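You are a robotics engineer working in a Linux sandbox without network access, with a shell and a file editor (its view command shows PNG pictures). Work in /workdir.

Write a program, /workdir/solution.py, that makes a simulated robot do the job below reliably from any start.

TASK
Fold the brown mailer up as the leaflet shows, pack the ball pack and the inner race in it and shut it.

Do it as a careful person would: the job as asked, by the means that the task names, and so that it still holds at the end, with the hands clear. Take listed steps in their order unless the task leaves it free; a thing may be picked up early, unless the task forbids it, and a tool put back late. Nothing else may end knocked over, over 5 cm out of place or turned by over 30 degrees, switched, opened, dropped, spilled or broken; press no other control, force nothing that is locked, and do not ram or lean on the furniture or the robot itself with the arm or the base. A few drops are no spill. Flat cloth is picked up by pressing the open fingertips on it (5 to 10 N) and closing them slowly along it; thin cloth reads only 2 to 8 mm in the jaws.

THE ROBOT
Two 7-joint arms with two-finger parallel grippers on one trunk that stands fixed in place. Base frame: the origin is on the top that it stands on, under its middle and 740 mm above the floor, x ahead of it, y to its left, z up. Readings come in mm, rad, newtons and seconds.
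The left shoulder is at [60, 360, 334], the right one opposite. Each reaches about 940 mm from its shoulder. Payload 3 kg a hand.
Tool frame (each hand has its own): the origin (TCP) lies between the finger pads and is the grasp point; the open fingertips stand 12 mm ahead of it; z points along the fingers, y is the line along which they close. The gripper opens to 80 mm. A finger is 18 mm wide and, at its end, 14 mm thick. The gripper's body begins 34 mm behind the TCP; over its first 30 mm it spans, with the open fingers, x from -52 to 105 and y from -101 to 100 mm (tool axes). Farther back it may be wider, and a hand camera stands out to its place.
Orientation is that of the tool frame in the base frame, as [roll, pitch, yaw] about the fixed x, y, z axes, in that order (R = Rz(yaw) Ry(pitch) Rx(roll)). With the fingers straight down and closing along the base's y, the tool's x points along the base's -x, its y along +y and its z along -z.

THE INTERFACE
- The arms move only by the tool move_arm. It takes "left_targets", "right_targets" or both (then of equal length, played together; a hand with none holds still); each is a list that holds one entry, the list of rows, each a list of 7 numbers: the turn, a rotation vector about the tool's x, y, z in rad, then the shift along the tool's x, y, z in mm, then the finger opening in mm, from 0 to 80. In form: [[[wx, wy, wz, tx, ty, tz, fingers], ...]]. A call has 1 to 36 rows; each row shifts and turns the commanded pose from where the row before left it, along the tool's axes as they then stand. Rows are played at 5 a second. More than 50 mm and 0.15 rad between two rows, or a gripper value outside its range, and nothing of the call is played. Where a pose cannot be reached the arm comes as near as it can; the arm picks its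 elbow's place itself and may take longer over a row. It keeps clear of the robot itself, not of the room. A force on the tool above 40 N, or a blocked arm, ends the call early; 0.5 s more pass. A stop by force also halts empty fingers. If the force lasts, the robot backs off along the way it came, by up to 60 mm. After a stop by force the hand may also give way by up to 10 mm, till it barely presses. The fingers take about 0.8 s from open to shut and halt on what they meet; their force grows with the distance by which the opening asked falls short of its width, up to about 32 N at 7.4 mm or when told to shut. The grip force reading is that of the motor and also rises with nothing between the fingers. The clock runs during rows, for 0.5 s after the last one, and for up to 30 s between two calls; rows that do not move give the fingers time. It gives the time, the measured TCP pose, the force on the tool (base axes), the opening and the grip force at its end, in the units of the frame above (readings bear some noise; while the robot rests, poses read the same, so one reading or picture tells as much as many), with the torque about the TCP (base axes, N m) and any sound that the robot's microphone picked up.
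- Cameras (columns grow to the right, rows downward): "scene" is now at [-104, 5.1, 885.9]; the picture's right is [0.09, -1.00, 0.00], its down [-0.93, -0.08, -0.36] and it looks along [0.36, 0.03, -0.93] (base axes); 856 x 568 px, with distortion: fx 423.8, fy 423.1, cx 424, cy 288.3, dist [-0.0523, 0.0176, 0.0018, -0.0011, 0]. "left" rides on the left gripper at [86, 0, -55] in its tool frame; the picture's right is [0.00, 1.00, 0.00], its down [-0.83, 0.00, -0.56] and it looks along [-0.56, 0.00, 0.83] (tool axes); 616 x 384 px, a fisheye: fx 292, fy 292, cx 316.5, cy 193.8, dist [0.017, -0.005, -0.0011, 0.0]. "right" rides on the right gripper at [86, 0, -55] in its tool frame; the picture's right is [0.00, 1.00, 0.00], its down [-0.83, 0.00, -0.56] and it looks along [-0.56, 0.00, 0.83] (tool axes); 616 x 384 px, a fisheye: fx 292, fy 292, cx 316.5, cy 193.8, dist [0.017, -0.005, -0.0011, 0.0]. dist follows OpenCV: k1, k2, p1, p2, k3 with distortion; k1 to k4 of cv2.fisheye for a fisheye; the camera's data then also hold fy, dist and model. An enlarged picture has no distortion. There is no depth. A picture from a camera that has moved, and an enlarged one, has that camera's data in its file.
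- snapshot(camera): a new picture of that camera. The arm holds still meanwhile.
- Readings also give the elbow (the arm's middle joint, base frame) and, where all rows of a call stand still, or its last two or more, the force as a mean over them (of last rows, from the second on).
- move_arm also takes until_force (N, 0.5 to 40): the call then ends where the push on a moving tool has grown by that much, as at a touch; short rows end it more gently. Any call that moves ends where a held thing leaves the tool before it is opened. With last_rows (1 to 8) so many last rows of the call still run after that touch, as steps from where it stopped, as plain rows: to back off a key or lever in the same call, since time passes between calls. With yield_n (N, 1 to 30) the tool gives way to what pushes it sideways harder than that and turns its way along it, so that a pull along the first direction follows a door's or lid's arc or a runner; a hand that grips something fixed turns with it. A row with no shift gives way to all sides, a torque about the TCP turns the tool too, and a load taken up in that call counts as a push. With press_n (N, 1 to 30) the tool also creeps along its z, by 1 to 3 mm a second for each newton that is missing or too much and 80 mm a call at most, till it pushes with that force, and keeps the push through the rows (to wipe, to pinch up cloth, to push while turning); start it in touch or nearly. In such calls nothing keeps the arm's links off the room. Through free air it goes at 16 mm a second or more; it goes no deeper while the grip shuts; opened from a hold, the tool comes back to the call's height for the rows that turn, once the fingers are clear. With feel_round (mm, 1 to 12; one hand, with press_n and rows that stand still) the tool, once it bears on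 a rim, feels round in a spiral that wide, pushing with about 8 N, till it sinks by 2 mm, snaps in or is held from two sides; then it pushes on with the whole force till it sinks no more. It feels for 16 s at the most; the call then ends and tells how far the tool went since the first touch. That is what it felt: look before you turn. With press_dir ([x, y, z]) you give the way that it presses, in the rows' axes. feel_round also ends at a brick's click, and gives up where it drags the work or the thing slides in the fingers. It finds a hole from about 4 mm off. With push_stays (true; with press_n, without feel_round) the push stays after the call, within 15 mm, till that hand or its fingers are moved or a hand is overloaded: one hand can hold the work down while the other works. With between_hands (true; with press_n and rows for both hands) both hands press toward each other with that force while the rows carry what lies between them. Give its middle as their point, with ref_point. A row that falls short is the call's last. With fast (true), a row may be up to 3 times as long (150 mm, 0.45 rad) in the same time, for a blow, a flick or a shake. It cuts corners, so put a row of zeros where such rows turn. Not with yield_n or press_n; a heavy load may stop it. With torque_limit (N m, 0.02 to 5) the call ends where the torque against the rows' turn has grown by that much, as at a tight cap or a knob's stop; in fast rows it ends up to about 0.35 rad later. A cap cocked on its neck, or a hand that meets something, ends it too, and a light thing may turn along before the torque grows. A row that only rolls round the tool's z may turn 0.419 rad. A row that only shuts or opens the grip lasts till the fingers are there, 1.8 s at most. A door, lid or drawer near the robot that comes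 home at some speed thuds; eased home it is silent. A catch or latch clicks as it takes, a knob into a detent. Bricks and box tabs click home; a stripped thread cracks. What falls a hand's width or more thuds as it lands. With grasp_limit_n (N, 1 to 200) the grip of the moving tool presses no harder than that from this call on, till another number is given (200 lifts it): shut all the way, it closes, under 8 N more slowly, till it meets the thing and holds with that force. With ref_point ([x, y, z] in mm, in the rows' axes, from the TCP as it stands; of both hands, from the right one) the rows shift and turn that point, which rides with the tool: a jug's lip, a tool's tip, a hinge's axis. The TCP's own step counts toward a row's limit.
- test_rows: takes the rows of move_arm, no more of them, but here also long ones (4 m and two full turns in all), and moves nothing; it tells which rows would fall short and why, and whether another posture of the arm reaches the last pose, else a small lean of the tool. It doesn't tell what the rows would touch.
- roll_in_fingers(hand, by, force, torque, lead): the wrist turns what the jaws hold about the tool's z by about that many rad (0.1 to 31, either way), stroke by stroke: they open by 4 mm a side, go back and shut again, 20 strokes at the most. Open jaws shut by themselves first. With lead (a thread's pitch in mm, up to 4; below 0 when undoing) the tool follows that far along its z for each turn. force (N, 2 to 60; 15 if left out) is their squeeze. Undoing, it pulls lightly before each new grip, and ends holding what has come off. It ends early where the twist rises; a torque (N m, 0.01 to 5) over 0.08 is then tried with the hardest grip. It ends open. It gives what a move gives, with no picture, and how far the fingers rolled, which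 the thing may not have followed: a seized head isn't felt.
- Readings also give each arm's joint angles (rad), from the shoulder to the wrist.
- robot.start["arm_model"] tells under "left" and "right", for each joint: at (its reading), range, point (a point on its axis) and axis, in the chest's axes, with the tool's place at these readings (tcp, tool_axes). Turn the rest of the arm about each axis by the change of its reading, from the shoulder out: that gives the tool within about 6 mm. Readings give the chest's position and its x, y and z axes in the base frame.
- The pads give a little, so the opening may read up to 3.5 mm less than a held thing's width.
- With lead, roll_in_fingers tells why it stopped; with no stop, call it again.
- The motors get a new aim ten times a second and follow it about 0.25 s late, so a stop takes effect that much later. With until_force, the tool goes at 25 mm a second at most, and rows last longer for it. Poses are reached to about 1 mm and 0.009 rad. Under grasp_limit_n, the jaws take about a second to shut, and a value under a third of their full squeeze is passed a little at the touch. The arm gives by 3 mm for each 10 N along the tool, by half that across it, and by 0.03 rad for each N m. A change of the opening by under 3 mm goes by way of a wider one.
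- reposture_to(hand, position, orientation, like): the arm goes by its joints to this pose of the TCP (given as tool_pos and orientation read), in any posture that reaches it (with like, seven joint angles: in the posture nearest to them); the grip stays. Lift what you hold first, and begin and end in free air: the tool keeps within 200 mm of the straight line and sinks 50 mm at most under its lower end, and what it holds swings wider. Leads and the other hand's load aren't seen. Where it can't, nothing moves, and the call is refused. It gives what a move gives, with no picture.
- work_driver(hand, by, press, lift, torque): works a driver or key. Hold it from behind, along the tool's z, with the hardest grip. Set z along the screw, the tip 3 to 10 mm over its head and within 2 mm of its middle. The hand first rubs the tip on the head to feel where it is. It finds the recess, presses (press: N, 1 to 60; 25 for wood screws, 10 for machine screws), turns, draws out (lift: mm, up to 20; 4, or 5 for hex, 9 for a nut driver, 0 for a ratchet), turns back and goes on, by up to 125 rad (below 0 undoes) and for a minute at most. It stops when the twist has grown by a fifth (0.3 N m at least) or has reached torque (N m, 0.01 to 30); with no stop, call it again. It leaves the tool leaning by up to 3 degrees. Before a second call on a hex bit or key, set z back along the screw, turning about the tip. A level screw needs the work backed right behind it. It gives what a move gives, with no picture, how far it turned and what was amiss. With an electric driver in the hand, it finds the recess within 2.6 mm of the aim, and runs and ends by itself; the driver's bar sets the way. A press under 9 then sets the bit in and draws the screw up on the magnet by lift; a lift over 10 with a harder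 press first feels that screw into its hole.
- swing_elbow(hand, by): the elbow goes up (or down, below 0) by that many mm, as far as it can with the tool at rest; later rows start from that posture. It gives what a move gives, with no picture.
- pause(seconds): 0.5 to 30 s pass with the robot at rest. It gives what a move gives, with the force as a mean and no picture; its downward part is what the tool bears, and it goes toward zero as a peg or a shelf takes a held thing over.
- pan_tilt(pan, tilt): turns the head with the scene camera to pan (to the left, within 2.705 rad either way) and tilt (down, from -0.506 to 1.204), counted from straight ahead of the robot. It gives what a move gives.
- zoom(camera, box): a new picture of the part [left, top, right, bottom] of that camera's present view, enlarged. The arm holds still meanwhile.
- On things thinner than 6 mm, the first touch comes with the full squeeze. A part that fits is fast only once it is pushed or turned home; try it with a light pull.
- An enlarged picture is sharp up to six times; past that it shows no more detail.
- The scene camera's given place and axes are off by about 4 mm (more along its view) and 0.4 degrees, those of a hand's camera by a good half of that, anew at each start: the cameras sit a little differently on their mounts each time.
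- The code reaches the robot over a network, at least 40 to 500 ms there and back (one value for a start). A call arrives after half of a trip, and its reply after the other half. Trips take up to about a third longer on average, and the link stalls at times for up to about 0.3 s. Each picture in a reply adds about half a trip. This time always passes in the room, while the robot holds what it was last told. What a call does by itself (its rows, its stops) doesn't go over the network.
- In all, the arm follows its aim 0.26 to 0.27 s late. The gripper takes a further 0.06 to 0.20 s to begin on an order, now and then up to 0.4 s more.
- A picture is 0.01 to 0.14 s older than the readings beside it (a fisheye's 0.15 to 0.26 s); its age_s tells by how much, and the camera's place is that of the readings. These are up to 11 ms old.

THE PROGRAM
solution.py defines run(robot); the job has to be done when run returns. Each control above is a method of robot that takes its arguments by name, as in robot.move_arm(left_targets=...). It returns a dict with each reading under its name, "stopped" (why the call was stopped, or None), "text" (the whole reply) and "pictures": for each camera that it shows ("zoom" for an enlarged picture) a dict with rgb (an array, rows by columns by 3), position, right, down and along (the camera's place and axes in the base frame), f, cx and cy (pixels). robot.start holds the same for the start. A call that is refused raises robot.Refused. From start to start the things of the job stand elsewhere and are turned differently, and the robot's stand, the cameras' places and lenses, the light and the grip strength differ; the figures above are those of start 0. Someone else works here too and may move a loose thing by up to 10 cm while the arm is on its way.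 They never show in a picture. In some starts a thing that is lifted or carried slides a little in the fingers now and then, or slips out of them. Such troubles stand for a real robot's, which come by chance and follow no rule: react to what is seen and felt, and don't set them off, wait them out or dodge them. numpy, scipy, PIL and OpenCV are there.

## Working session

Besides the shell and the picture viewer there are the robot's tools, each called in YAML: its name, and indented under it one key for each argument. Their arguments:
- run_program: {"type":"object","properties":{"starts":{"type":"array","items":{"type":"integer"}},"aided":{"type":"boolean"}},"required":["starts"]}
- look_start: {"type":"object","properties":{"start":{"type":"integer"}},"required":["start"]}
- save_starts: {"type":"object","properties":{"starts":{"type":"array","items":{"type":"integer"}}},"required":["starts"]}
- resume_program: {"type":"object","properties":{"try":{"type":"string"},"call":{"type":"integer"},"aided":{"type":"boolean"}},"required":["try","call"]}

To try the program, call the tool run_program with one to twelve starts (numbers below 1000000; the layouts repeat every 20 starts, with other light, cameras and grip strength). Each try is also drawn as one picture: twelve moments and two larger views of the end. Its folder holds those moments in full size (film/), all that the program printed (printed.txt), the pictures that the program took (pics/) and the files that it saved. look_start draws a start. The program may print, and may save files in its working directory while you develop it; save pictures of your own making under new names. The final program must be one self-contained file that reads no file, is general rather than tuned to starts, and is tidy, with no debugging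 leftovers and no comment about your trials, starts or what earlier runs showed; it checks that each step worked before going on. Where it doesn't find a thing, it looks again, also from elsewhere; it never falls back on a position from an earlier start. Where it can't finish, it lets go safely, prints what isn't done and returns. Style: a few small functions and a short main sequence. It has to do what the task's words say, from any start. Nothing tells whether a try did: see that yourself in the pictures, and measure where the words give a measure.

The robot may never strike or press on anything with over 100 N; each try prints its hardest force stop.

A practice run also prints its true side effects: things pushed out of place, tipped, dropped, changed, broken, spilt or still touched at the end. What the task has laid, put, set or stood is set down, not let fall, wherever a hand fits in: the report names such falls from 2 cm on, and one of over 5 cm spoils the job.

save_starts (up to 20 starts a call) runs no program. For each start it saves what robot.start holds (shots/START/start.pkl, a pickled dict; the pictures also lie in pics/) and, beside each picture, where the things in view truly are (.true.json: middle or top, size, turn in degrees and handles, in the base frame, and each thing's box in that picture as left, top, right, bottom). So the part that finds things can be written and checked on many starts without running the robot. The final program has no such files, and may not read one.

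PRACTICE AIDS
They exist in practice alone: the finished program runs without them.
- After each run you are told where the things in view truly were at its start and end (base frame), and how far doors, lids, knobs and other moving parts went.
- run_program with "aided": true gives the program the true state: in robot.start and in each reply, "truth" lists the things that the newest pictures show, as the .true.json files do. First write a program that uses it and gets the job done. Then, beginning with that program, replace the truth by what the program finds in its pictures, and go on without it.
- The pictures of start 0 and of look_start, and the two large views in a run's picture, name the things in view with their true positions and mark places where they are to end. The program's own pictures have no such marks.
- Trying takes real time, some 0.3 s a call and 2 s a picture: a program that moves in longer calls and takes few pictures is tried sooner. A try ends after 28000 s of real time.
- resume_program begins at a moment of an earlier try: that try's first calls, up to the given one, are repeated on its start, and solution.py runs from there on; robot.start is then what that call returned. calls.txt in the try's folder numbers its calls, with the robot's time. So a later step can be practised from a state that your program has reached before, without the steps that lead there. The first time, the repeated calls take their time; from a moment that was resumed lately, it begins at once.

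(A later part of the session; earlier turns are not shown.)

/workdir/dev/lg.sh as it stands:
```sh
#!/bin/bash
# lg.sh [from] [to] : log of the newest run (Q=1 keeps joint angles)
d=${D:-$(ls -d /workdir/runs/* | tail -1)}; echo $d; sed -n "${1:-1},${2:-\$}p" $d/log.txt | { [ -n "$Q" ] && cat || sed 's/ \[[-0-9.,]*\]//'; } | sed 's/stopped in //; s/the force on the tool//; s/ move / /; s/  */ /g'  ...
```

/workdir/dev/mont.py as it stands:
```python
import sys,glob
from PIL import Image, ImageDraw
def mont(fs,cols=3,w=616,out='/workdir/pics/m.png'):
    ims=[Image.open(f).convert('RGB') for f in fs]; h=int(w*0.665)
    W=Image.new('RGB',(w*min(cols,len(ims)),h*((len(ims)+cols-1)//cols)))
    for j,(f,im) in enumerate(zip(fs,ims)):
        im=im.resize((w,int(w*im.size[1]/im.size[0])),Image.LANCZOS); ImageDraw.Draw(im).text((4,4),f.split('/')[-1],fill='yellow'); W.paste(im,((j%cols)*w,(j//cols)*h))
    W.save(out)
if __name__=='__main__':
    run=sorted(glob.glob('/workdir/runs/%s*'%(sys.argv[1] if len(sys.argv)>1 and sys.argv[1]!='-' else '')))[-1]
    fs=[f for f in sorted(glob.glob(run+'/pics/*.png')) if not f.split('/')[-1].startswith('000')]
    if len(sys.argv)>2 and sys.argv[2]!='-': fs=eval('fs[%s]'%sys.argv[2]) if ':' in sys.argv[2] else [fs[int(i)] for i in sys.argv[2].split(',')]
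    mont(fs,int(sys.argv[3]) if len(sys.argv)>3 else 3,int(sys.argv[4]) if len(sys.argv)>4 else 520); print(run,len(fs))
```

```bash
cd /workdir/dev; D=../runs/044_start6 ./lg.sh 55; cat ../runs/044_start6/printed.txt
```

```text
../runs/044_start6
55 142 raise_back_w:139 l p[342.2,58.7,54.1] F[1,1,1] g0.0 r p[308.9,-147.5,15.0] F[-4,-2,25] g72.0 | B128 F49 @306,51,2 y271 t0
56 148 raise_back_w:141 l p[319.5,57.1,40.2] F[11,-4,20]T0.18 g0.0 r p[309.0,-147.2,15.0] F[-5,-2,24]T0.45 g71.6 | B149 F48 lbe-28 @301,51,2 y273 t0
57 150 raise_back_w:142 l p[317.9,57.2,37.3] F[11,-3,15] g0.0 r p[309.0,-147.2,15.0] F[-4,-1,25]T0.51 g71.6 | B153 F48 lbe-44 @301,51,2 y273 t0
58 155 raise_back_w:143 l p[342.1,58.0,53.5] F[1,-1,0] g0.0 r p[309.0,-147.1,15.0] F[-5,-3,25]T0.47 g71.6 | B125 lbe-22 F48 @301,51,2 y273 t0
59 161 raise_back_w:141 l p[317.7,57.0,38.1] F[11,-6,16] g0.0 r p[308.9,-146.9,15.0] F[-5,-2,24]T0.59 g71.6 | B152 F48 lbe-38 @300,51,2 y273 t0
60 163 raise_back_w:142 l p[316.0,57.0,35.4] F[8,-6,10]T0.15 g0.0 r p[308.9,-146.9,15.0] F[-4,-2,24]T0.64 g71.6 | B156 F48 lbe-55 @300,51,2 y273 t0
61 168 raise_back_w:143 l p[342.7,58.4,53.6] F[0,-1,1] g0.0 r p[309.1,-146.8,15.0] F[-5,0,24]T0.54 g71.6 | B124 lbe-27 F48 @300,52,2 y273 t0
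62 174 raise_back_w:141 l p[317.2,57.0,37.6] F[9,-7,14] g0.0 r p[308.8,-146.4,14.9] F[-4,-1,24]T0.61 g71.6 | B152 F48 lbe-41 @299,52,2 y273 t0
63 176 raise_back_w:142 l p[315.3,57.2,35.3] F[8,-7,8] g0.0 r p[308.8,-146.3,14.9] F[-4,0,24]T0.60 g71.6 | B156 F48 lbe-57 @299,52,2 y273 t0
64 181 raise_back_w:143 l p[342.6,58.9,54.6] F[1,0,0] g0.0 r p[308.9,-146.3,14.9] F[-4,0,24]T0.52 g71.6 | B123 lbe-29 F48 @299,52,2 y273 t0
65 188 raise_back_w:144 l p[425.2,178.5,121.6] F[0,0,0] g0.0 r p[309.1,-146.3,14.9] F[-4,1,24]T0.41 g71.6 | lbe-29 B93 F48 @300,52,2 y273 t0
66 189 raise_back_w:145 l p[485.5,192.8,230.8] F[-1,0,-1] g0.0 r p[309.1,-146.3,14.9] F[-3,0,23]T0.39 g71.6 | B93 F48 lbe-29 @300,52,2 y273 t0
67 191 lift_off:53 r p[307.8,-147.5,121.6] F[0,0,1] g71.9 | B93 F48 lbe-29 @300,51,2 y273 t0
68 193 repo rest:9 l p[539.6,290.3,330.0] F[0,0,0] g0.0 | B93 F48 lbe-29 @300,51,2 y273 t0
69 196 repo rest:9 r p[540.3,-290.3,330.1] F[1,0,0] g71.9 | lbe-29 B93 @300,51,2 y273 t0
70 0 snap | lbe-29 rbe-29 B93 @300,51,2 y273 t0
71 0 snap | lbe-29 rbe-29 B93 @300,51,2 y273 t0
72 200 repo grip_front_w:93 r p[213.4,-19.3,270.0] F[-1,-1,0] g71.9 | F48 B93 rbe-29 @300,51,2 y273 t0
73 202 grip_front_w:94 r p[225.0,-17.7,34.9] F[-1,-1,-1] g56.4 | F48 B93 rbe-29 @300,51,2 y273 t0
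74 204 grip_front_w:95 r p[227.0,-16.7,40.6] F[4,0,12]T0.33 g2.6 | F88 B90 rbe-29 @281,51,2 y273 t0
75 205 grip_front_w:97 r p[225.3,-17.7,40.6] F[0,0,3] g2.6 | F89 B90 rbe-29 @279,50,2 y273 t0
76 208 slide:105 r p[270.4,-16.7,40.7] F[0,1,2]T0.18 g2.6 | F90 B89 rbe-29 @351,14,2 y242 t0
77 0 snap | F90 B89 lbe-29 @351,14,2 y242 t0
78 211 repo fold_ears:169 l p[391.2,238.0,150.1] F[0,1,0] g0.0 | F90 B88 lbe-29 @351,14,2 y242 t0
79 213 fold_ear:161 l p[329.3,185.6,41.4] F[0,0,0] g0.0 r p[270.5,-16.5,40.6] F[-2,0,9] g2.6 | F90 B88 lbe-29 @351,14,2 y242 t0
80 217 fold_ear:162 l p[384.0,120.7,42.4] F[0,0,1] g0.0 r p[270.2,-16.6,40.5] F[0,0,2]T0.36 g2.6 | lfe86 F90 lbe-29 B88 @351,14,2 y242 t0
81 219 fold_ear:163 l p[345.3,116.4,41.5] F[1,2,1] g65.8 r p[270.1,-16.9,40.4] F[0,-1,3]T0.24 g2.6 | lfe116 F90 lbe-29 B88 @351,14,2 y242 t0
82 222 fold_ear:164 l p[345.0,116.9,41.8] F[1,-1,0] g11.0 r p[269.9,-16.9,40.3] F[-5,-3,14]T0.37 g2.6 | lfe154 F90 lbe-29 B88 @350,14,2 y242 t0
83 225 fold_ear:165 l p[399.7,217.4,41.8] F[0,0,0] g0.2 r p[270.2,-16.7,40.2] F[-3,-1,7] g2.6 | F90 lfe81 B88 lbe-29 @351,14,2 y242 t0
84 227 fold_ear:161 l p[507.2,91.0,41.7] F[1,0,0] g0.2 r p[270.2,-16.6,40.1] F[-4,-3,14] g2.6 | lbe-29 F90 B88 lfe81 @351,14,2 y242 t0
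85 230 fold_ear:162 l p[421.6,100.4,41.5] F[1,0,1] g0.2 r p[270.2,-16.5,40.0] F[-2,0,0] g2.6 | lbe86 lfe81 F90 B92 @350,15,2 y242 t0
86 233 fold_ear:163 l p[439.4,66.7,42.0] F[1,1,0] g66.0 r p[270.5,-16.7,39.9] F[0,1,0] g2.6 | lbe116 F90 lfe81 B90 @351,13,2 y242 t0
87 237 fold_ear:164 l p[438.8,66.7,41.5] F[-1,0,1] g13.4 r p[270.6,-16.8,39.8] F[-1,-1,2]T0.23 g2.6 | lbe151 F90 lfe81 B93 @351,13,2 y242 t0
88 240 fold_ear:165 l p[492.8,167.6,42.4] F[0,1,0] g0.0 r p[270.6,-16.4,39.8] F[1,0,1]T0.27 g2.6 | F90 lbe81 B89 lfe81 @351,14,2 y242 t0
89 241 fold_ears:172 l p[492.9,167.4,132.4] F[0,0,0] g0.0 r p[270.6,-16.5,39.8] F[0,1,1]T0.19 g2.6 | F90 B89 lbe81 lfe81 @351,14,2 y242 t0
90 244 repo roll_side:185 l p[479.7,268.2,112.3] F[0,0,0] g0.0 | F90 B89 lfe81 lbe81 @351,14,2 y242 t0
91 246 roll_side:186 l p[455.4,222.4,-11.9] F[1,1,0] g0.0 r p[270.6,-16.6,39.7] F[-1,0,6]T0.18 g2.6 | F90 B89 lfe81 lbe81 @351,14,2 y242 t0
92 252 roll_side:187 l p[415.0,146.7,122.7] F[0,1,1] g79.9 r p[270.6,-16.5,39.6] F[-1,0,2]T0.21 g2.4 | li5 F90 lt5 lo87 lfe89 lbe89 B85 @351,14,2 y242 t0
93 257 roll_side:188 l p[385.8,93.3,43.4] F[-1,-2,2] g36.3 r p[270.9,-15.9,39.7] F[1,2,2]T0.18 g2.6 | lo89 li55 lt98 lfe89 lbe89 F90 B86 @351,15,2 y242 t0
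94 259 roll_side:189 l p[387.1,94.8,44.6] F[-5,-4,7]T0.47 g16.6 r p[271.3,-15.5,39.7] F[0,3,4]T0.32 g2.6 | li85 lo89 lt83 lfe90 lbe89 F90 B86 @352,15,2 y242 t0
95 262 roll_side:191 l p[387.4,94.9,44.5] F[-9,-1,25]T0.43 g16.7 r p[271.4,-15.7,39.7] F[2,3,3] g2.6 | li86 lo89 lt82 lfe90 lbe89 F90 B86 @352,15,2 y242 t0
96 263 roll_side:191 l p[388.0,94.5,43.1] F[-10,-1,28]T0.42 g17.3 r p[271.5,-15.7,39.7] F[3,4,1]T0.16 g2.6 | li86 lo89 lt82 lfe90 lbe89 F90 B86 @352,15,2 y242 t0
97 264 roll_side:191 l p[388.5,94.0,41.1] F[-8,-1,31]T0.44 g17.3 r p[271.5,-15.6,39.8] F[2,3,1]T0.27 g2.6 | li87 lo89 lt81 lfe90 lbe89 F90 B86 @352,15,2 y242 t0
98 266 roll_side:191 l p[388.9,93.7,38.7] F[-9,-4,33]T0.41 g17.3 r p[271.5,-15.6,39.8] F[2,3,2]T0.17 g2.6 | li87 lo89 lfe90 lt81 lbe89 F90 B86 @352,15,2 y242 t0
99 267 roll_side:192 l p[390.5,96.3,34.8] F[-3,2,22]T0.28 g9.1 r p[271.4,-15.9,39.7] F[2,2,3] g2.6 heard: click, click | li98 lo90 lfe90 lt83 lbe90 F90 B86 @352,15,2 y242 t0
100 270 roll_side:193 l p[390.2,96.1,35.0] F[1,0,0] g24.4 r p[270.6,-16.6,39.7] F[0,0,1]T0.17 g2.6 | lo90 li97 lfe90 lt83 lbe90 F90 B86 @351,14,2 y242 t0
101 272 roll_side:194 l p[419.6,158.9,272.9] F[0,-1,0] g40.2 r p[270.6,-16.7,39.7] F[0,0,1]T0.20 g2.6 | F90 B86 lfe90 li97 lt83 lo90 lbe90 @351,14,2 y242 t0
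102 0 snap | F90 B86 lfe90 li97 lt83 lo90 lbe90 @351,14,2 y242 t0
103 274 repo rest:9 l p[540.5,290.0,330.1] F[0,0,0] g40.2 | F90 B86 lfe90 li97 lt83 lo90 lbe90 @351,14,2 y242 t0
104 277 let_go:112 r p[269.7,-17.0,40.7] F[1,-1,0] g39.5 | F90 B86 lfe90 li97 lt83 lo90 lbe90 @351,14,2 y242 t0
105 278 let_go:113 r p[270.9,-16.9,130.4] F[0,0,0] g39.5 | F90 B86 lt83 lfe90 li97 lo90 lbe90 @351,14,2 y242 t0
106 281 r p[458.4,-42.3,319.2] F[0,1,0] g39.5 | B86 lt83 lbe90 li97 lo90 F90 lfe90 @351,14,2 y242 t0
107 284 repo rest:9 r p[540.1,-290.8,330.1] F[0,0,0] g39.5 | lt83 lo90 lbe90 li97 lfe90 B86 @351,14,2 y242 t0
108 0 snap | lt83 lo90 li97 rbe-29 lfe90 B86 @351,14,2 y242 t0
109 0 snap | lt83 lo90 li97 rbe-29 lfe90 B86 @351,14,2 y242 t0
110 289 repo grip_front_w:93 l p[332.2,98.6,273.7] F[0,1,0] g40.2 | lt83 lfe90 li97 lo90 F90 B86 rbe-29 @351,14,2 y242 t0
111 291 grip_front_w:94 l p[331.9,99.4,40.0] F[0,0,0] g56.2 | lfe90 li97 lo90 F90 lt83 B86 rbe-29 @351,14,2 y242 t0
112 294 grip_front_w:95 l p[332.0,99.3,40.2] F[0,0,1] g2.7 | lfe90 li97 lo90 F89 lt83 B86 rbe-29 @351,14,2 y242 t0
113 294 grip_front_w:97 l p[332.0,99.3,40.3] F[0,0,0] g2.7 | lfe90 li97 lo90 F89 lt83 B86 rbe-29 @351,14,2 y242 t0
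114 299 slide:105 l p[271.2,18.4,40.1] F[1,0,5]T0.26 g2.7 | lfe90 li97 lo90 F89 lt83 B86 rbe-29 @353,-14,2 y298 t0
115 0 snap | lfe90 li97 lo90 F89 lt83 B86 rbe-29 @353,-14,2 y298 t0
116 302 repo fold_ears:169 r p[391.3,-237.5,150.5] F[1,0,0] g39.5 | lfe90 li97 lo90 F89 lt83 B86 @353,-14,2 y298 t0
117 304 fold_ear:161 l p[271.2,18.0,40.0] F[2,0,1] g2.7 r p[329.8,-186.4,41.6] F[0,0,0] g0.1 | lfe90 li97 lo90 F89 lt83 B86 @353,-14,2 y298 t0
118 307 fold_ear:162 l p[270.9,17.4,39.9] F[-1,1,2] g2.7 r p[383.7,-121.7,41.3] F[1,0,0] g0.1 | rfe86 lfe90 li97 lo90 F89 lt83 rbe-29 B86 @353,-14,2 y298 t0
119 309 fold_ear:163 l p[271.1,17.5,39.8] F[0,0,2]T0.17 g2.7 r p[345.4,-117.0,42.0] F[1,-1,0] g66.1 | rfe119 lfe90 li97 lo90 F89 lt83 rbe-29 B86 @353,-14,2 y299 t0
120 314 fold_ear:164 l p[271.0,17.4,39.9] F[-2,1,2]T0.21 g2.7 r p[344.9,-117.4,42.2] F[1,1,1] g10.7 | rfe160 lfe90 li96 lo90 F89 lt83 rbe-29 B86 @353,-15,2 y298 t0
121 317 fold_ear:165 l p[271.1,17.3,39.8] F[0,0,0]T0.16 g2.7 r p[399.7,-218.5,41.9] F[-1,0,0] g0.0 | lfe90 li96 lo90 F89 lt83 rfe87 B86 rbe-29 @353,-14,2 y298 t0
122 319 fold_ear:161 l p[269.5,18.6,40.1] F[-5,4,1]T0.15 g2.7 r p[508.6,-93.6,41.8] F[6,-3,0] g0.0 | lfe90 rbe-36 li96 lo90 F89 lt83 B89 rfe87 @351,-13,2 y299 t0
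123 322 fold_ear:162 l p[271.2,18.0,40.2] F[0,1,2]T0.26 g2.7 r p[421.7,-100.8,41.5] F[0,-1,0] g0.0 | rbe85 lfe90 rfe87 li96 lo90 F89 lt83 B91 @354,-12,2 y299 t0
124 325 fold_ear:163 l p[271.0,17.9,40.2] F[-1,0,1] g2.7 r p[438.5,-67.6,41.0] F[0,-2,0] g66.1 | rbe114 lfe90 li96 lo90 F89 lt83 rfe87 B91 @353,-13,2 y299 t0
125 328 fold_ear:164 l p[270.4,18.2,40.1] F[0,2,1]T0.18 g2.7 r p[440.0,-67.4,42.6] F[0,1,0] g16.5 row 7 (right hand): the held thing left the tool; the commanded | rbe143 lfe90 li96 lo90 F89 lt83 rfe87 B91 @352,-13,2 y298 t0
126 330 fold_ear:164 l p[270.2,17.8,40.1] F[-4,4,2] g2.7 r p[440.5,-67.8,42.8] F[4,-2,3] g13.3 | rbe152 lfe90 li96 lo90 F89 lt83 rfe87 B91 @352,-14,2 y298 t0
127 332 fold_ear:165 l p[271.0,16.2,39.9] F[0,1,5]T0.17 g2.7 r p[491.8,-167.8,41.8] F[1,0,0] g0.3 | lfe90 li96 lo90 F89 lt83 rbe84 B91 rfe87 @353,-16,2 y298 t0
128 334 fold_ears:172 l p[271.0,16.2,39.9] F[-2,2,7]T0.27 g2.7 r p[492.0,-167.8,132.6] F[0,0,1] g0.3 | lfe90 li96 lo90 F89 lt83 B91 rbe84 @353,-16,2 y298 t0
129 337 repo roll_side:185 r p[479.9,-268.3,112.5] F[0,0,1] g0.3 | lfe90 li96 lo90 F89 lt83 B91 rfe87 rbe84 @352,-16,2 y298 t0
130 339 roll_side:186 l p[270.5,17.2,39.8] F[-4,3,5] g2.7 r p[456.1,-222.1,-11.0] F[2,-3,0] g0.3 | lfe90 li96 lo90 F90 lt83 B91 rfe87 rbe84 @352,-15,2 y298 t0
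131 345 roll_side:187 l p[271.2,16.3,39.8] F[-2,2,5]T0.20 g2.7 r p[415.7,-146.6,123.7] F[1,-1,0] g79.9 | lfe90 ri5 li96 lo90 F90 lt83 rt5 ro88 rfe89 rbe89 B90 @353,-16,2 y298 t0
132 350 roll_side:188 l p[271.2,16.0,39.8] F[0,-1,4]T0.17 g2.7 r p[385.8,-91.8,45.6] F[1,1,2] g36.1 | ri48 ro89 rt98 rfe89 lfe90 rbe89 li96 lo90 F89 lt83 B90 @352,-17,2 y297 t0
133 351 roll_side:189 l p[270.9,16.3,39.8] F[-3,0,6]T0.19 g2.7 r p[387.7,-95.0,45.8] F[1,2,4]T0.44 g17.4 | ri80 ro90 rt86 rfe90 lfe90 rbe90 li96 lo90 F90 lt83 B90 @352,-16,2 y298 t0
134 354 roll_side:191 l p[271.2,16.2,39.8] F[-1,-2,4] g2.7 r p[388.2,-95.1,45.8] F[-9,-4,27]T0.49 g17.2 | ri81 ro90 rt85 rfe90 lfe90 rbe90 li96 lo90 F90 lt83 B90 @352,-16,2 y298 t0
135 355 roll_side:191 l p[271.2,16.2,39.8] F[0,-1,3] g2.7 r p[388.4,-95.1,45.7] F[-11,-4,35]T0.40 g17.2 | ri81 ro89 rt85 rfe90 lfe90 rbe90 li96 lo90 F90 lt83 B90 @352,-16,2 y298 t0
136 356 roll_side:191 l p[271.1,16.7,39.8] F[-2,2,2]T0.28 g2.7 r p[388.4,-95.2,45.9] F[2,0,4]T0.26 g15.9 row 3 (right hand): passed its limit at 41 | ri89 ro90 rt80 rfe90 lfe90 rbe90 li96 lo90 F90 lt83 B90 @352,-16,2 y298 t0
137 359 roll_side:191 l p[271.2,16.5,39.8] F[0,-1,4] g2.6 r p[390.3,-94.6,36.0] F[1,-1,18] g14.5 | ri102 ro90 rfe90 rt71 rbe90 lfe90 li96 lo90 F90 lt83 B90 @352,-16,2 y298 t0
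138 361 roll_side:191 l p[271.1,16.5,39.8] F[1,-3,3]T0.41 g2.6 r p[390.4,-94.5,35.6] F[-3,-4,29]T0.19 g14.4 | ri102 ro90 rfe90 rt71 rbe90 lfe90 li96 lo90 F90 lt83 B90 @352,-16,2 y298 t0
139 363 roll_side:192 l p[271.0,16.5,39.8] F[-2,-1,6]T0.46 g2.6 r p[390.8,-94.9,35.6] F[-7,-7,34]T0.59 g13.3 | ri103 ro90 rfe90 rt71 rbe90 lfe90 li96 lo90 F90 lt83 B90 @352,-16,2 y298 t0
140 366 roll_side:193 l p[271.4,16.0,39.6] F[-1,0,3] g2.6 r p[392.3,-96.4,36.2] F[0,0,0] g24.0 | ri109 ro90 rfe90 rt69 rbe90 lfe90 li96 lo90 F90 lt83 B90 @353,-16,2 y298 t0
141 368 roll_side:194 l p[271.2,16.0,39.6] F[-2,0,2]T0.22 g2.6 r p[418.9,-155.1,272.7] F[0,0,1] g40.0 | lfe90 li96 lo90 F89 lt83 B90 rfe90 ri109 rt69 ro90 @353,-16,2 y298 t0
142 0 snap | li96 lo90 F89 lt83 B90 rfe90 ri109 rt69 ro90 @353,-16,2 y298 t0
143 371 repo rest:9 r p[540.0,-289.1,329.9] F[0,-1,0] g40.0 | li96 lo90 F89 lt83 B90 rfe90 ri109 rt69 ro90 rbe90 @353,-16,2 y298 t0
144 373 let_go:112 l p[271.4,15.1,40.3] F[0,0,0] g40.0 | li96 lo90 F89 lt83 B90 rfe90 ri109 rt69 ro90 rbe90 @353,-15,2 y298 t0
145 375 let_go:113 l p[270.4,15.5,129.3] F[-1,0,0] g40.0 | lt83 li96 lo90 F89 B90 rt69 rfe90 ri109 ro90 @353,-15,2 y298 t0
146 377 l p[458.8,42.2,320.1] F[0,0,0] g40.0 | B90 rt69 lt83 rbe90 ri109 li96 lo90 ro90 @353,-15,2 y298 t0
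147 381 repo rest:9 l p[539.8,290.4,329.7] F[0,0,0] g40.0 | rt69 ro90 rbe90 ri109 rfe90 lt83 B90 lo90 @353,-15,2 y298 t0
148 0 snap | rt69 ro90 ri109 lt83 B90 lo90 li96 @353,-15,2 y298 t0
```

View /workdir/runs/044_start6/film.png

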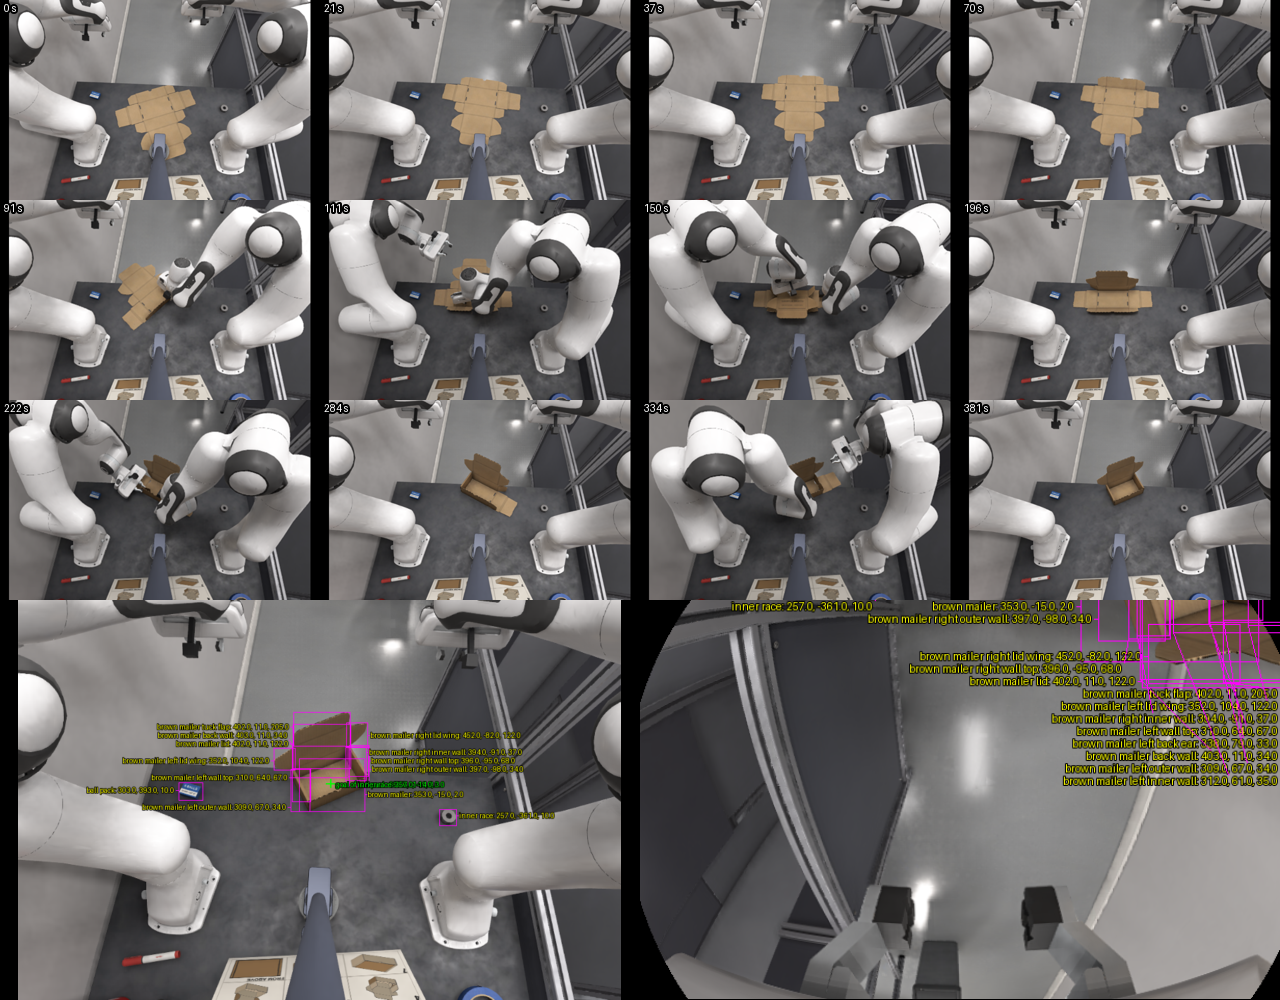

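```bash
cd /workdir/dev; D=../runs/044_start0 ./lg.sh 44; cat ../runs/044_start0/printed.txt;  D=../runs/044_start3 ./lg.sh 50; cat ../runs/044_start3/printed.txt
```

```text
../runs/044_start0
44 120 hold_down:46 r p[306.3,-151.1,18.6] F[0,0,0] g71.4 | B31 F54 @303,48,2 y271 t0
45 123 hold_down:47 r p[306.2,-151.3,15.5] F[0,0,0] g71.4 row 7 (right hand): changed by as much as | B31 F54 @303,47,2 y271 t0
46 126 hold_down:48 r p[306.4,-150.5,15.2] F[-6,-4,25] g71.3 | B31 F54 @303,48,2 y271 t0
47 134 raise_back_w:139 l p[327.1,67.7,67.9] F[0,1,1] g0.1 r p[306.7,-150.2,15.2] F[-4,-4,25] g71.4 | B128 L3 F54 @303,48,2 y272 t0
48 135 raise_back_w:139 l p[339.9,55.5,54.2] F[1,2,2] g0.1 r p[306.7,-150.2,15.2] F[-4,-4,24] g71.4 | B128 F54 @303,48,2 y272 t0
49 141 raise_back_w:141 l p[317.2,54.2,43.3] F[1,2,7] g0.1 r p[306.6,-149.4,15.4] F[-3,-3,13]T0.15 g71.7 row 25 (left hand): changed by as much as | B146 F53 lbe-24 @296,49,2 y273 t0
50 144 raise_back_w:142 l p[317.2,54.2,43.3] F[1,0,7] g0.1 r p[306.6,-149.5,15.4] F[0,-1,1] g71.6 | B146 F53 lbe-24 @296,49,2 y273 t0
51 147 raise_back_w:143 l p[339.6,56.0,51.0] F[0,1,1] g0.1 r p[306.6,-149.4,15.4] F[-1,1,2] g71.6 | B122 lbe-10 F53 @293,49,2 y274 t0
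52 153 raise_back_w:141 l p[312.2,54.2,35.0] F[4,-4,19]T0.23 g0.1 r p[306.6,-149.4,15.4] F[0,0,1] g71.7 | B147 F53 lbe-22 @281,48,2 y275 t0
53 156 raise_back_w:142 l p[311.3,54.0,33.7] F[3,-4,16]T0.16 g0.1 r p[306.6,-149.4,15.4] F[0,1,1] g71.7 | B149 F53 lbe-29 @281,48,2 y275 t0
54 160 raise_back_w:143 l p[338.8,55.7,51.4] F[0,0,1] g0.1 r p[306.6,-149.5,15.4] F[0,0,2] g71.7 | B99 lbe-13 F53 @272,46,2 y277 t0
55 166 raise_back_w:141 l p[308.6,55.8,29.7] F[0,-1,4] g0.1 r p[306.6,-149.4,15.4] F[0,1,1] g71.7 | B134 lbe-13 F53 @257,44,2 y280 t0
56 169 raise_back_w:142 l p[308.6,55.9,29.7] F[1,-2,3] g0.1 r p[306.6,-149.4,15.4] F[0,1,1] g71.7 | B134 lbe-13 F53 @257,44,2 y280 t0
57 174 raise_back_w:143 l p[339.7,55.9,51.9] F[0,0,0] g0.1 r p[306.6,-149.5,15.4] F[0,0,1] g71.7 | B90 lbe-13 F53 @253,43,2 y281 t0
58 180 raise_back_w:144 l p[421.0,175.6,119.0] F[1,1,0] g0.1 r p[306.6,-149.4,15.4] F[-1,0,0] g71.7 | lbe-13 B87 F53 @247,42,2 y282 t0
59 182 raise_back_w:145 l p[482.3,189.9,228.8] F[0,0,0] g0.1 r p[306.6,-149.5,15.4] F[0,0,1] g71.7 | B87 F53 lbe-13 @247,42,2 y282 t0
60 184 lift_off:53 r p[305.4,-150.1,129.5] F[0,-1,0] g71.7 | B87 F53 lbe-13 @247,42,2 y282 t0
61 186 repo rest:9 l p[540.3,290.3,329.7] F[0,1,0] g0.1 | B87 F53 lbe-13 @247,42,2 y282 t0
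62 189 repo rest:9 r p[540.1,-290.8,330.3] F[0,0,0] g71.7 | lbe-13 B87 @247,42,2 y282 t0
63 0 snap | lbe-13 rbe-13 B87 @247,42,2 y282 t0
64 0 snap | lbe-13 rbe-13 B87 @247,42,2 y282 t0
65 194 repo grip_front_w:93 r p[172.8,-41.8,269.2] F[0,0,-1] g71.7 | F53 B87 rbe-13 @247,42,2 y282 t0
66 196 grip_front_w:94 r p[183.5,-38.9,36.3] F[-1,0,0] g55.3 | F53 rbe-13 B87 lbe-13 @247,42,2 y282 t0
67 198 grip_front_w:95 r p[185.1,-37.1,40.9] F[1,0,14]T0.15 g2.7 | F89 rbe-13 B84 lbe-13 @227,39,2 y282 t0
68 200 grip_front_w:97 r p[182.7,-38.2,40.8] F[0,0,1]T0.21 g2.7 | F89 rbe-13 B83 lbe-13 @225,38,2 y282 t0
69 204 slide:105 r p[269.9,-16.5,40.6] F[-2,-3,5]T0.36 g2.7 | F90 rbe-13 B82 lbe-13 @350,15,2 y242 t0
70 0 snap | F90 B82 lbe-13 @350,15,2 y242 t0
71 207 repo fold_ears:169 l p[391.5,238.1,150.2] F[0,0,0] g0.1 | F90 B82 @350,15,2 y242 t0
72 208 fold_ear:161 l p[329.1,186.6,41.5] F[0,0,1] g0.1 r p[269.7,-16.6,40.6] F[-1,0,4]T0.16 g2.7 | F90 B82 lbe-13 @350,15,2 y242 t0
73 212 fold_ear:162 l p[383.3,120.0,41.7] F[1,0,1] g0.1 r p[269.6,-16.5,40.7] F[-1,0,2] g2.7 | lfe87 F90 lbe-13 B81 @350,15,2 y242 t0
74 214 fold_ear:163 l p[344.7,117.2,41.4] F[1,1,0] g65.6 r p[269.8,-16.8,40.6] F[-1,-2,5] g2.6 | lfe116 F90 lbe-13 B81 @350,14,2 y242 t0
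75 218 fold_ear:164 l p[345.2,116.9,41.5] F[0,0,0] g11.0 r p[269.9,-16.8,40.5] F[0,0,2] g2.6 | lfe154 F90 lbe-13 B81 @351,14,2 y242 t0
76 221 fold_ear:165 l p[398.9,218.0,41.3] F[0,-1,0] g0.0 r p[269.7,-16.6,40.7] F[-1,1,1]T0.16 g2.6 | F90 lfe82 B81 lbe-13 @350,15,2 y242 t0
77 223 fold_ear:161 l p[505.7,91.8,42.2] F[1,-1,0] g0.0 r p[269.7,-16.6,40.5] F[0,1,2] g2.6 | lbe-13 F90 B81 lfe82 @350,15,2 y242 t0
78 226 fold_ear:162 l p[421.3,100.5,41.3] F[2,1,-2] g0.0 r p[269.6,-16.9,40.5] F[-4,-3,7]T0.26 g2.6 | lbe86 lfe82 F90 B92 @350,15,2 y242 t0
79 229 fold_ear:163 l p[438.8,66.6,42.3] F[1,0,1] g66.0 r p[269.7,-16.7,40.5] F[-1,-1,2] g2.4 | lbe116 F90 lfe82 B88 @350,14,2 y242 t0
80 233 fold_ear:164 l p[438.3,66.8,41.9] F[0,0,-1] g12.5 r p[269.9,-16.8,40.5] F[0,-1,4]T0.18 g2.4 | lbe155 F90 lfe82 B92 @351,14,2 y242 t0
81 236 fold_ear:165 l p[492.6,167.3,41.9] F[0,0,1] g0.3 r p[269.8,-16.6,40.6] F[0,1,1] g2.7 | F90 lbe84 B84 lfe82 @350,15,2 y242 t0
82 238 fold_ears:172 l p[492.0,168.3,132.4] F[0,0,-1] g0.3 r p[269.8,-16.6,40.5] F[0,0,2] g2.7 | F90 B84 lbe84 lfe82 @350,15,2 y242 t0
83 241 repo roll_side:185 l p[480.4,268.4,112.5] F[1,0,0] g0.3 | F90 B84 lfe82 lbe84 @350,15,2 y242 t0
84 243 roll_side:186 l p[455.1,221.1,-12.6] F[1,1,0] g0.3 r p[269.7,-16.9,40.4] F[-1,0,3] g2.7 | F90 B83 lfe82 lbe84 @350,14,2 y242 t0
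85 249 roll_side:187 l p[415.4,146.6,122.7] F[1,0,0] g80.0 r p[270.1,-16.4,40.4] F[0,0,1] g2.7 | li5 F90 lt6 lo87 lfe89 lbe89 B82 @351,15,2 y242 t0
86 254 roll_side:188 l p[386.8,92.1,43.8] F[0,-2,2] g36.0 r p[270.3,-16.0,40.4] F[0,1,1]T0.20 g2.7 | lo90 li71 lt81 lfe90 lbe90 F90 B83 @351,16,2 y242 t0
87 256 roll_side:189 l p[388.7,95.6,44.2] F[1,0,3] g11.7 r p[269.9,-16.5,40.4] F[-1,-1,1] g2.7 | li107 lo90 lt70 lfe90 lbe90 F90 B84 @350,15,2 y242 t0
88 259 roll_side:191 l p[388.8,95.9,37.6] F[-2,-2,7] g11.9 r p[270.3,-16.1,40.4] F[0,2,2]T0.15 g2.7 | li107 lo90 lfe90 lt70 lbe90 F90 B84 @351,15,2 y242 t0
89 260 roll_side:191 l p[389.0,95.9,36.1] F[-3,-1,11] g12.0 r p[270.4,-16.1,40.4] F[2,1,-1] g2.7 | li107 lo90 lfe90 lt70 lbe90 F90 B84 @351,15,2 y242 t0
90 262 roll_side:191 l p[389.2,95.8,35.9] F[-5,2,20] g11.9 r p[270.4,-16.1,40.5] F[1,2,1] g2.7 | li107 lo90 lfe90 lt70 lbe90 F90 B84 @351,15,2 y242 t0
91 263 roll_side:191 l p[389.4,95.6,35.9] F[-4,3,27] g12.0 r p[270.4,-16.1,40.5] F[3,3,-1]T0.18 g2.7 | li107 lo90 lfe90 lt70 lbe90 F90 B84 @351,15,2 y242 t0
92 265 roll_side:192 l p[389.7,95.5,35.7] F[-4,0,26]T0.27 g11.0 r p[270.5,-16.3,40.6] F[2,2,2] g2.7 | li107 lo90 lfe90 lt70 lbe90 F90 B84 @351,15,2 y242 t0
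93 268 roll_side:193 l p[389.7,95.6,36.0] F[0,1,4] g23.9 r p[270.0,-16.6,40.5] F[-2,-2,2] g2.7 | lo90 li107 lfe90 lt70 lbe90 F90 B84 @350,15,2 y242 t0
94 270 roll_side:194 l p[420.4,156.7,271.5] F[0,0,-1] g40.0 r p[270.2,-16.5,40.5] F[-1,0,3]T0.24 g2.7 | F90 B83 lfe86 li64 lbe84 lo50 @351,15,2 y242 t0
95 0 snap | F90 rbe-13 B83 lfe86 li64 @351,15,2 y242 t0
96 273 repo rest:9 l p[539.2,289.2,330.0] F[0,0,0] g40.0 | F90 rbe-13 B83 lfe86 li64 lbe84 @351,15,2 y242 t0
97 275 let_go:112 r p[269.1,-16.4,41.8] F[0,0,0] g39.5 | F54 B82 rbe-13 lfe82 li64 lbe84 @362,11,2 y246 t0
98 277 let_go:113 r p[269.0,-16.4,130.4] F[0,-1,0] g39.5 | F54 B82 rbe-13 lfe82 li64 @361,11,2 y246 t0
99 280 r p[457.8,-42.3,318.0] F[0,0,1] g39.5 | B82 li64 rbe-13 lbe84 lt42 lo50 lfe82 F54 @361,11,2 y246 t0
100 283 repo rest:9 r p[539.9,-290.1,329.8] F[0,0,0] g39.5 | lt42 li64 lo50 lbe84 rbe-13 lfe82 B82 @361,11,2 y246 t0
101 0 snap | lt42 li64 lo50 lbe84 rbe-13 lfe82 B82 @361,11,2 y246 t0
102 0 snap | lt42 li64 lo50 lbe84 rbe-13 lfe82 B82 @361,11,2 y246 t0
../runs/044_start3
50 121 repo hold_down:45 r p[312.9,-148.8,144.5] F[-1,0,0] g60.2 | B31 @309,49,2 y271 t0
51 123 hold_down:46 r p[310.7,-147.4,20.9] F[0,1,0] g72.0 | B31 F49 @309,49,2 y271 t0
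52 125 hold_down:47 r p[311.1,-149.0,15.5] F[0,-1,0] g72.0 row 8 (right hand): changed by as much as | B31 F49 @309,49,2 y271 t0
53 128 hold_down:48 r p[311.9,-148.9,15.1] F[-5,-5,24] g72.0 | B31 F49 @309,49,2 y271 t0
54 136 raise_back_w:139 l p[333.2,69.5,67.5] F[0,0,1] g0.0 r p[312.3,-148.6,15.1] F[-4,-3,24] g72.0 | B128 L3 F49 @309,49,2 y272 t0
55 137 raise_back_w:139 l p[346.1,57.0,52.2] F[0,1,1] g0.0 r p[312.3,-148.6,15.1] F[-5,-4,24] g72.0 | B129 F49 @309,49,2 y272 t0
56 142 raise_back_w:141 l p[324.3,55.2,45.6] F[0,0,6] g0.0 r p[312.2,-147.7,15.4] F[0,0,6] g72.0 row 22 (left hand): changed by as much as | B144 F48 lbe-18 @302,49,2 y273 t0
57 144 raise_back_w:142 l p[324.2,55.1,45.4] F[2,1,5] g0.0 r p[312.2,-147.8,15.4] F[0,0,1] g72.0 | B144 F48 lbe-18 @302,49,2 y273 t0
58 147 raise_back_w:143 l p[345.0,56.9,51.0] F[1,1,0] g0.0 r p[312.2,-147.7,15.4] F[0,0,1] g72.0 | B122 lbe-6 F48 @299,49,2 y274 t0
59 153 raise_back_w:141 l p[318.1,55.6,38.4] F[1,2,6] g0.0 r p[312.1,-147.8,15.5] F[0,-1,2] g72.0 row 25 (left hand): changed by as much as | B143 lbe-16 F48 @285,48,2 y275 t0
60 155 raise_back_w:142 l p[317.9,55.6,38.2] F[2,1,5] g0.0 r p[312.2,-147.7,15.5] F[0,0,-1] g72.0 | B143 lbe-16 F48 @285,48,2 y275 t0
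61 159 raise_back_w:143 l p[343.9,56.3,51.2] F[0,-1,0] g0.0 r p[312.2,-147.7,15.5] F[1,0,0] g72.0 | B96 lbe-6 F48 @272,45,2 y276 t0
62 165 raise_back_w:141 l p[313.2,57.1,27.9] F[0,0,0] g0.0 r p[312.1,-147.7,15.5] F[0,0,1] g72.0 | B110 lbe-6 F48 @242,40,2 y279 t0
63 167 raise_back_w:142 l p[313.2,57.1,27.9] F[0,0,0] g0.0 r p[312.2,-147.7,15.5] F[0,0,0] g72.0 | B110 lbe-6 F48 @241,40,2 y279 t0
64 172 raise_back_w:143 l p[344.7,57.0,52.2] F[0,0,0] g0.0 r p[312.2,-147.7,15.5] F[0,-1,0] g72.0 | B82 lbe-6 F47 @235,39,2 y280 t0
65 178 raise_back_w:144 l p[426.2,176.2,119.2] F[1,0,0] g0.0 r p[312.2,-147.7,15.5] F[0,-1,1] g72.0 | lbe-6 B82 F47 @226,40,2 y283 t0
66 179 raise_back_w:145 l p[487.1,191.0,230.2] F[0,0,0] g0.0 r p[312.2,-147.7,15.5] F[0,0,0] g72.0 | B82 F47 lbe-6 @226,40,2 y283 t0
67 181 lift_off:53 r p[311.1,-147.3,130.9] F[1,0,0] g72.0 | B82 F47 lbe-6 @226,40,2 y283 t0
68 183 repo rest:9 l p[539.8,290.0,329.4] F[0,0,0] g0.0 | B82 F47 lbe-6 @226,40,2 y283 t0
69 186 repo rest:9 r p[540.4,-290.7,330.3] F[0,1,0] g72.0 | lbe-6 @226,40,2 y283 t0
70 0 snap | lbe-6 rbe-6 @226,40,2 y283 t0
```

```bash
cd /workdir; ls runs/044_start6/pics | tail -30; D=runs/044_start6 dev/lg.sh 44 55
```

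```text
003_scene.json
003_scene.png
011_scene.json
011_scene.png
019_scene.json
019_scene.png
022_scene.json
022_scene.png
041_scene.json
041_scene.png
054_scene.json
054_scene.png
092_scene.json
092_scene.png
093_scene.json
093_scene.png
100_scene.json
100_scene.png
129_left.json
129_left.png
136_scene.json
136_scene.png
137_scene.json
137_scene.png
143_scene.json
143_scene.png
173_right.json
173_right.png
180_scene.json
180_scene.png
runs/044_start6
44 105 hold_down:47 r p[282.2,59.8,15.4] F[0,0,1] g59.9 row 8 (right hand): changed by as much as | F49 @306,50,2 y271 t0
45 108 hold_down:48 r p[282.2,59.9,15.2] F[-3,-5,14] g60.0 | F49 @306,50,2 y271 t0
46 111 repo raise_back_w:134 l p[549.4,212.8,133.0] F[0,-1,1] g59.6 | F49 @306,51,2 y271 t0
47 113 raise_back_w:135 l p[498.8,181.7,-24.5] F[1,1,1] g0.0 r p[282.4,60.1,15.2] F[-2,-3,14] g60.0 | F49 @306,51,2 y271 t0
48 121 raise_back_w:136 l p[493.3,177.5,61.3] F[-1,-1,0] g0.0 r p[282.7,60.5,15.1] F[1,-1,12] g60.0 | F49 B32 @307,51,2 y271 t0
49 122 lift_off:53 r p[281.5,60.4,124.7] F[0,0,0] g60.3 | F49 B31 @306,51,2 y271 t0
50 126 repo hold_down:45 r p[309.7,-147.9,144.6] F[0,0,0] g60.3 | B31 F49 @306,51,2 y271 t0
51 127 hold_down:46 r p[308.3,-147.3,19.4] F[1,0,-1] g72.1 | B31 F49 @306,51,2 y271 t0
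52 130 hold_down:47 r p[308.4,-147.8,15.5] F[-1,0,-1] g72.1 row 8 (right hand): changed by as much as | B31 F49 @306,51,2 y271 t0
53 133 hold_down:48 r p[308.6,-147.8,15.0] F[-5,-4,24] g72.0 | B31 F49 @306,51,2 y271 t0
54 141 raise_back_w:139 l p[330.0,71.4,67.4] F[1,0,2] g0.0 r p[308.9,-147.5,15.0] F[-5,-4,25] g72.0 | B129 L3 F49 @306,51,2 y271 t0
55 142 raise_back_w:139 l p[342.2,58.7,54.1] F[1,1,1] g0.0 r p[308.9,-147.5,15.0] F[-4,-2,25] g72.0 | B128 F49 @306,51,2 y271 t0
```

```bash
cd /workdir; grep -n "" runs/044_start6/calls.txt | sed -n '1,3p;125,135p' | cut -c1-150
```

```text
1:1 1.4 s reposture_to
2:2 4.0 s reposture_to
3:3 4.2 s snapshot
125:125 327.9 s move_arm
126:126 329.5 s move_arm
127:127 332.4 s move_arm
128:128 333.8 s move_arm
129:129 336.9 s reposture_to
130:130 338.8 s move_arm
131:131 344.7 s move_arm
132:132 349.5 s move_arm
133:133 351.1 s move_arm
134:134 353.7 s move_arm
135:135 355.0 s move_arm
```

```bash
cd /workdir; python dev/mont.py 2>&1 | tail -3; python - <<'E'
import cv2,numpy as np
a=[cv2.imread('runs/044_start6/pics/%s.png'%n) for n in('129_left','173_right')]
b=cv2.imread('runs/044_start6/pics/180_scene.png')[120:300,330:530]
b=cv2.resize(b,None,fx=384/180,fy=384/180,interpolation=cv2.INTER_CUBIC)[:384]
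cv2.imwrite('pics/m.png',np.hstack(a+[b]))
E
```

```text
/workdir/runs/044_start6 15
```

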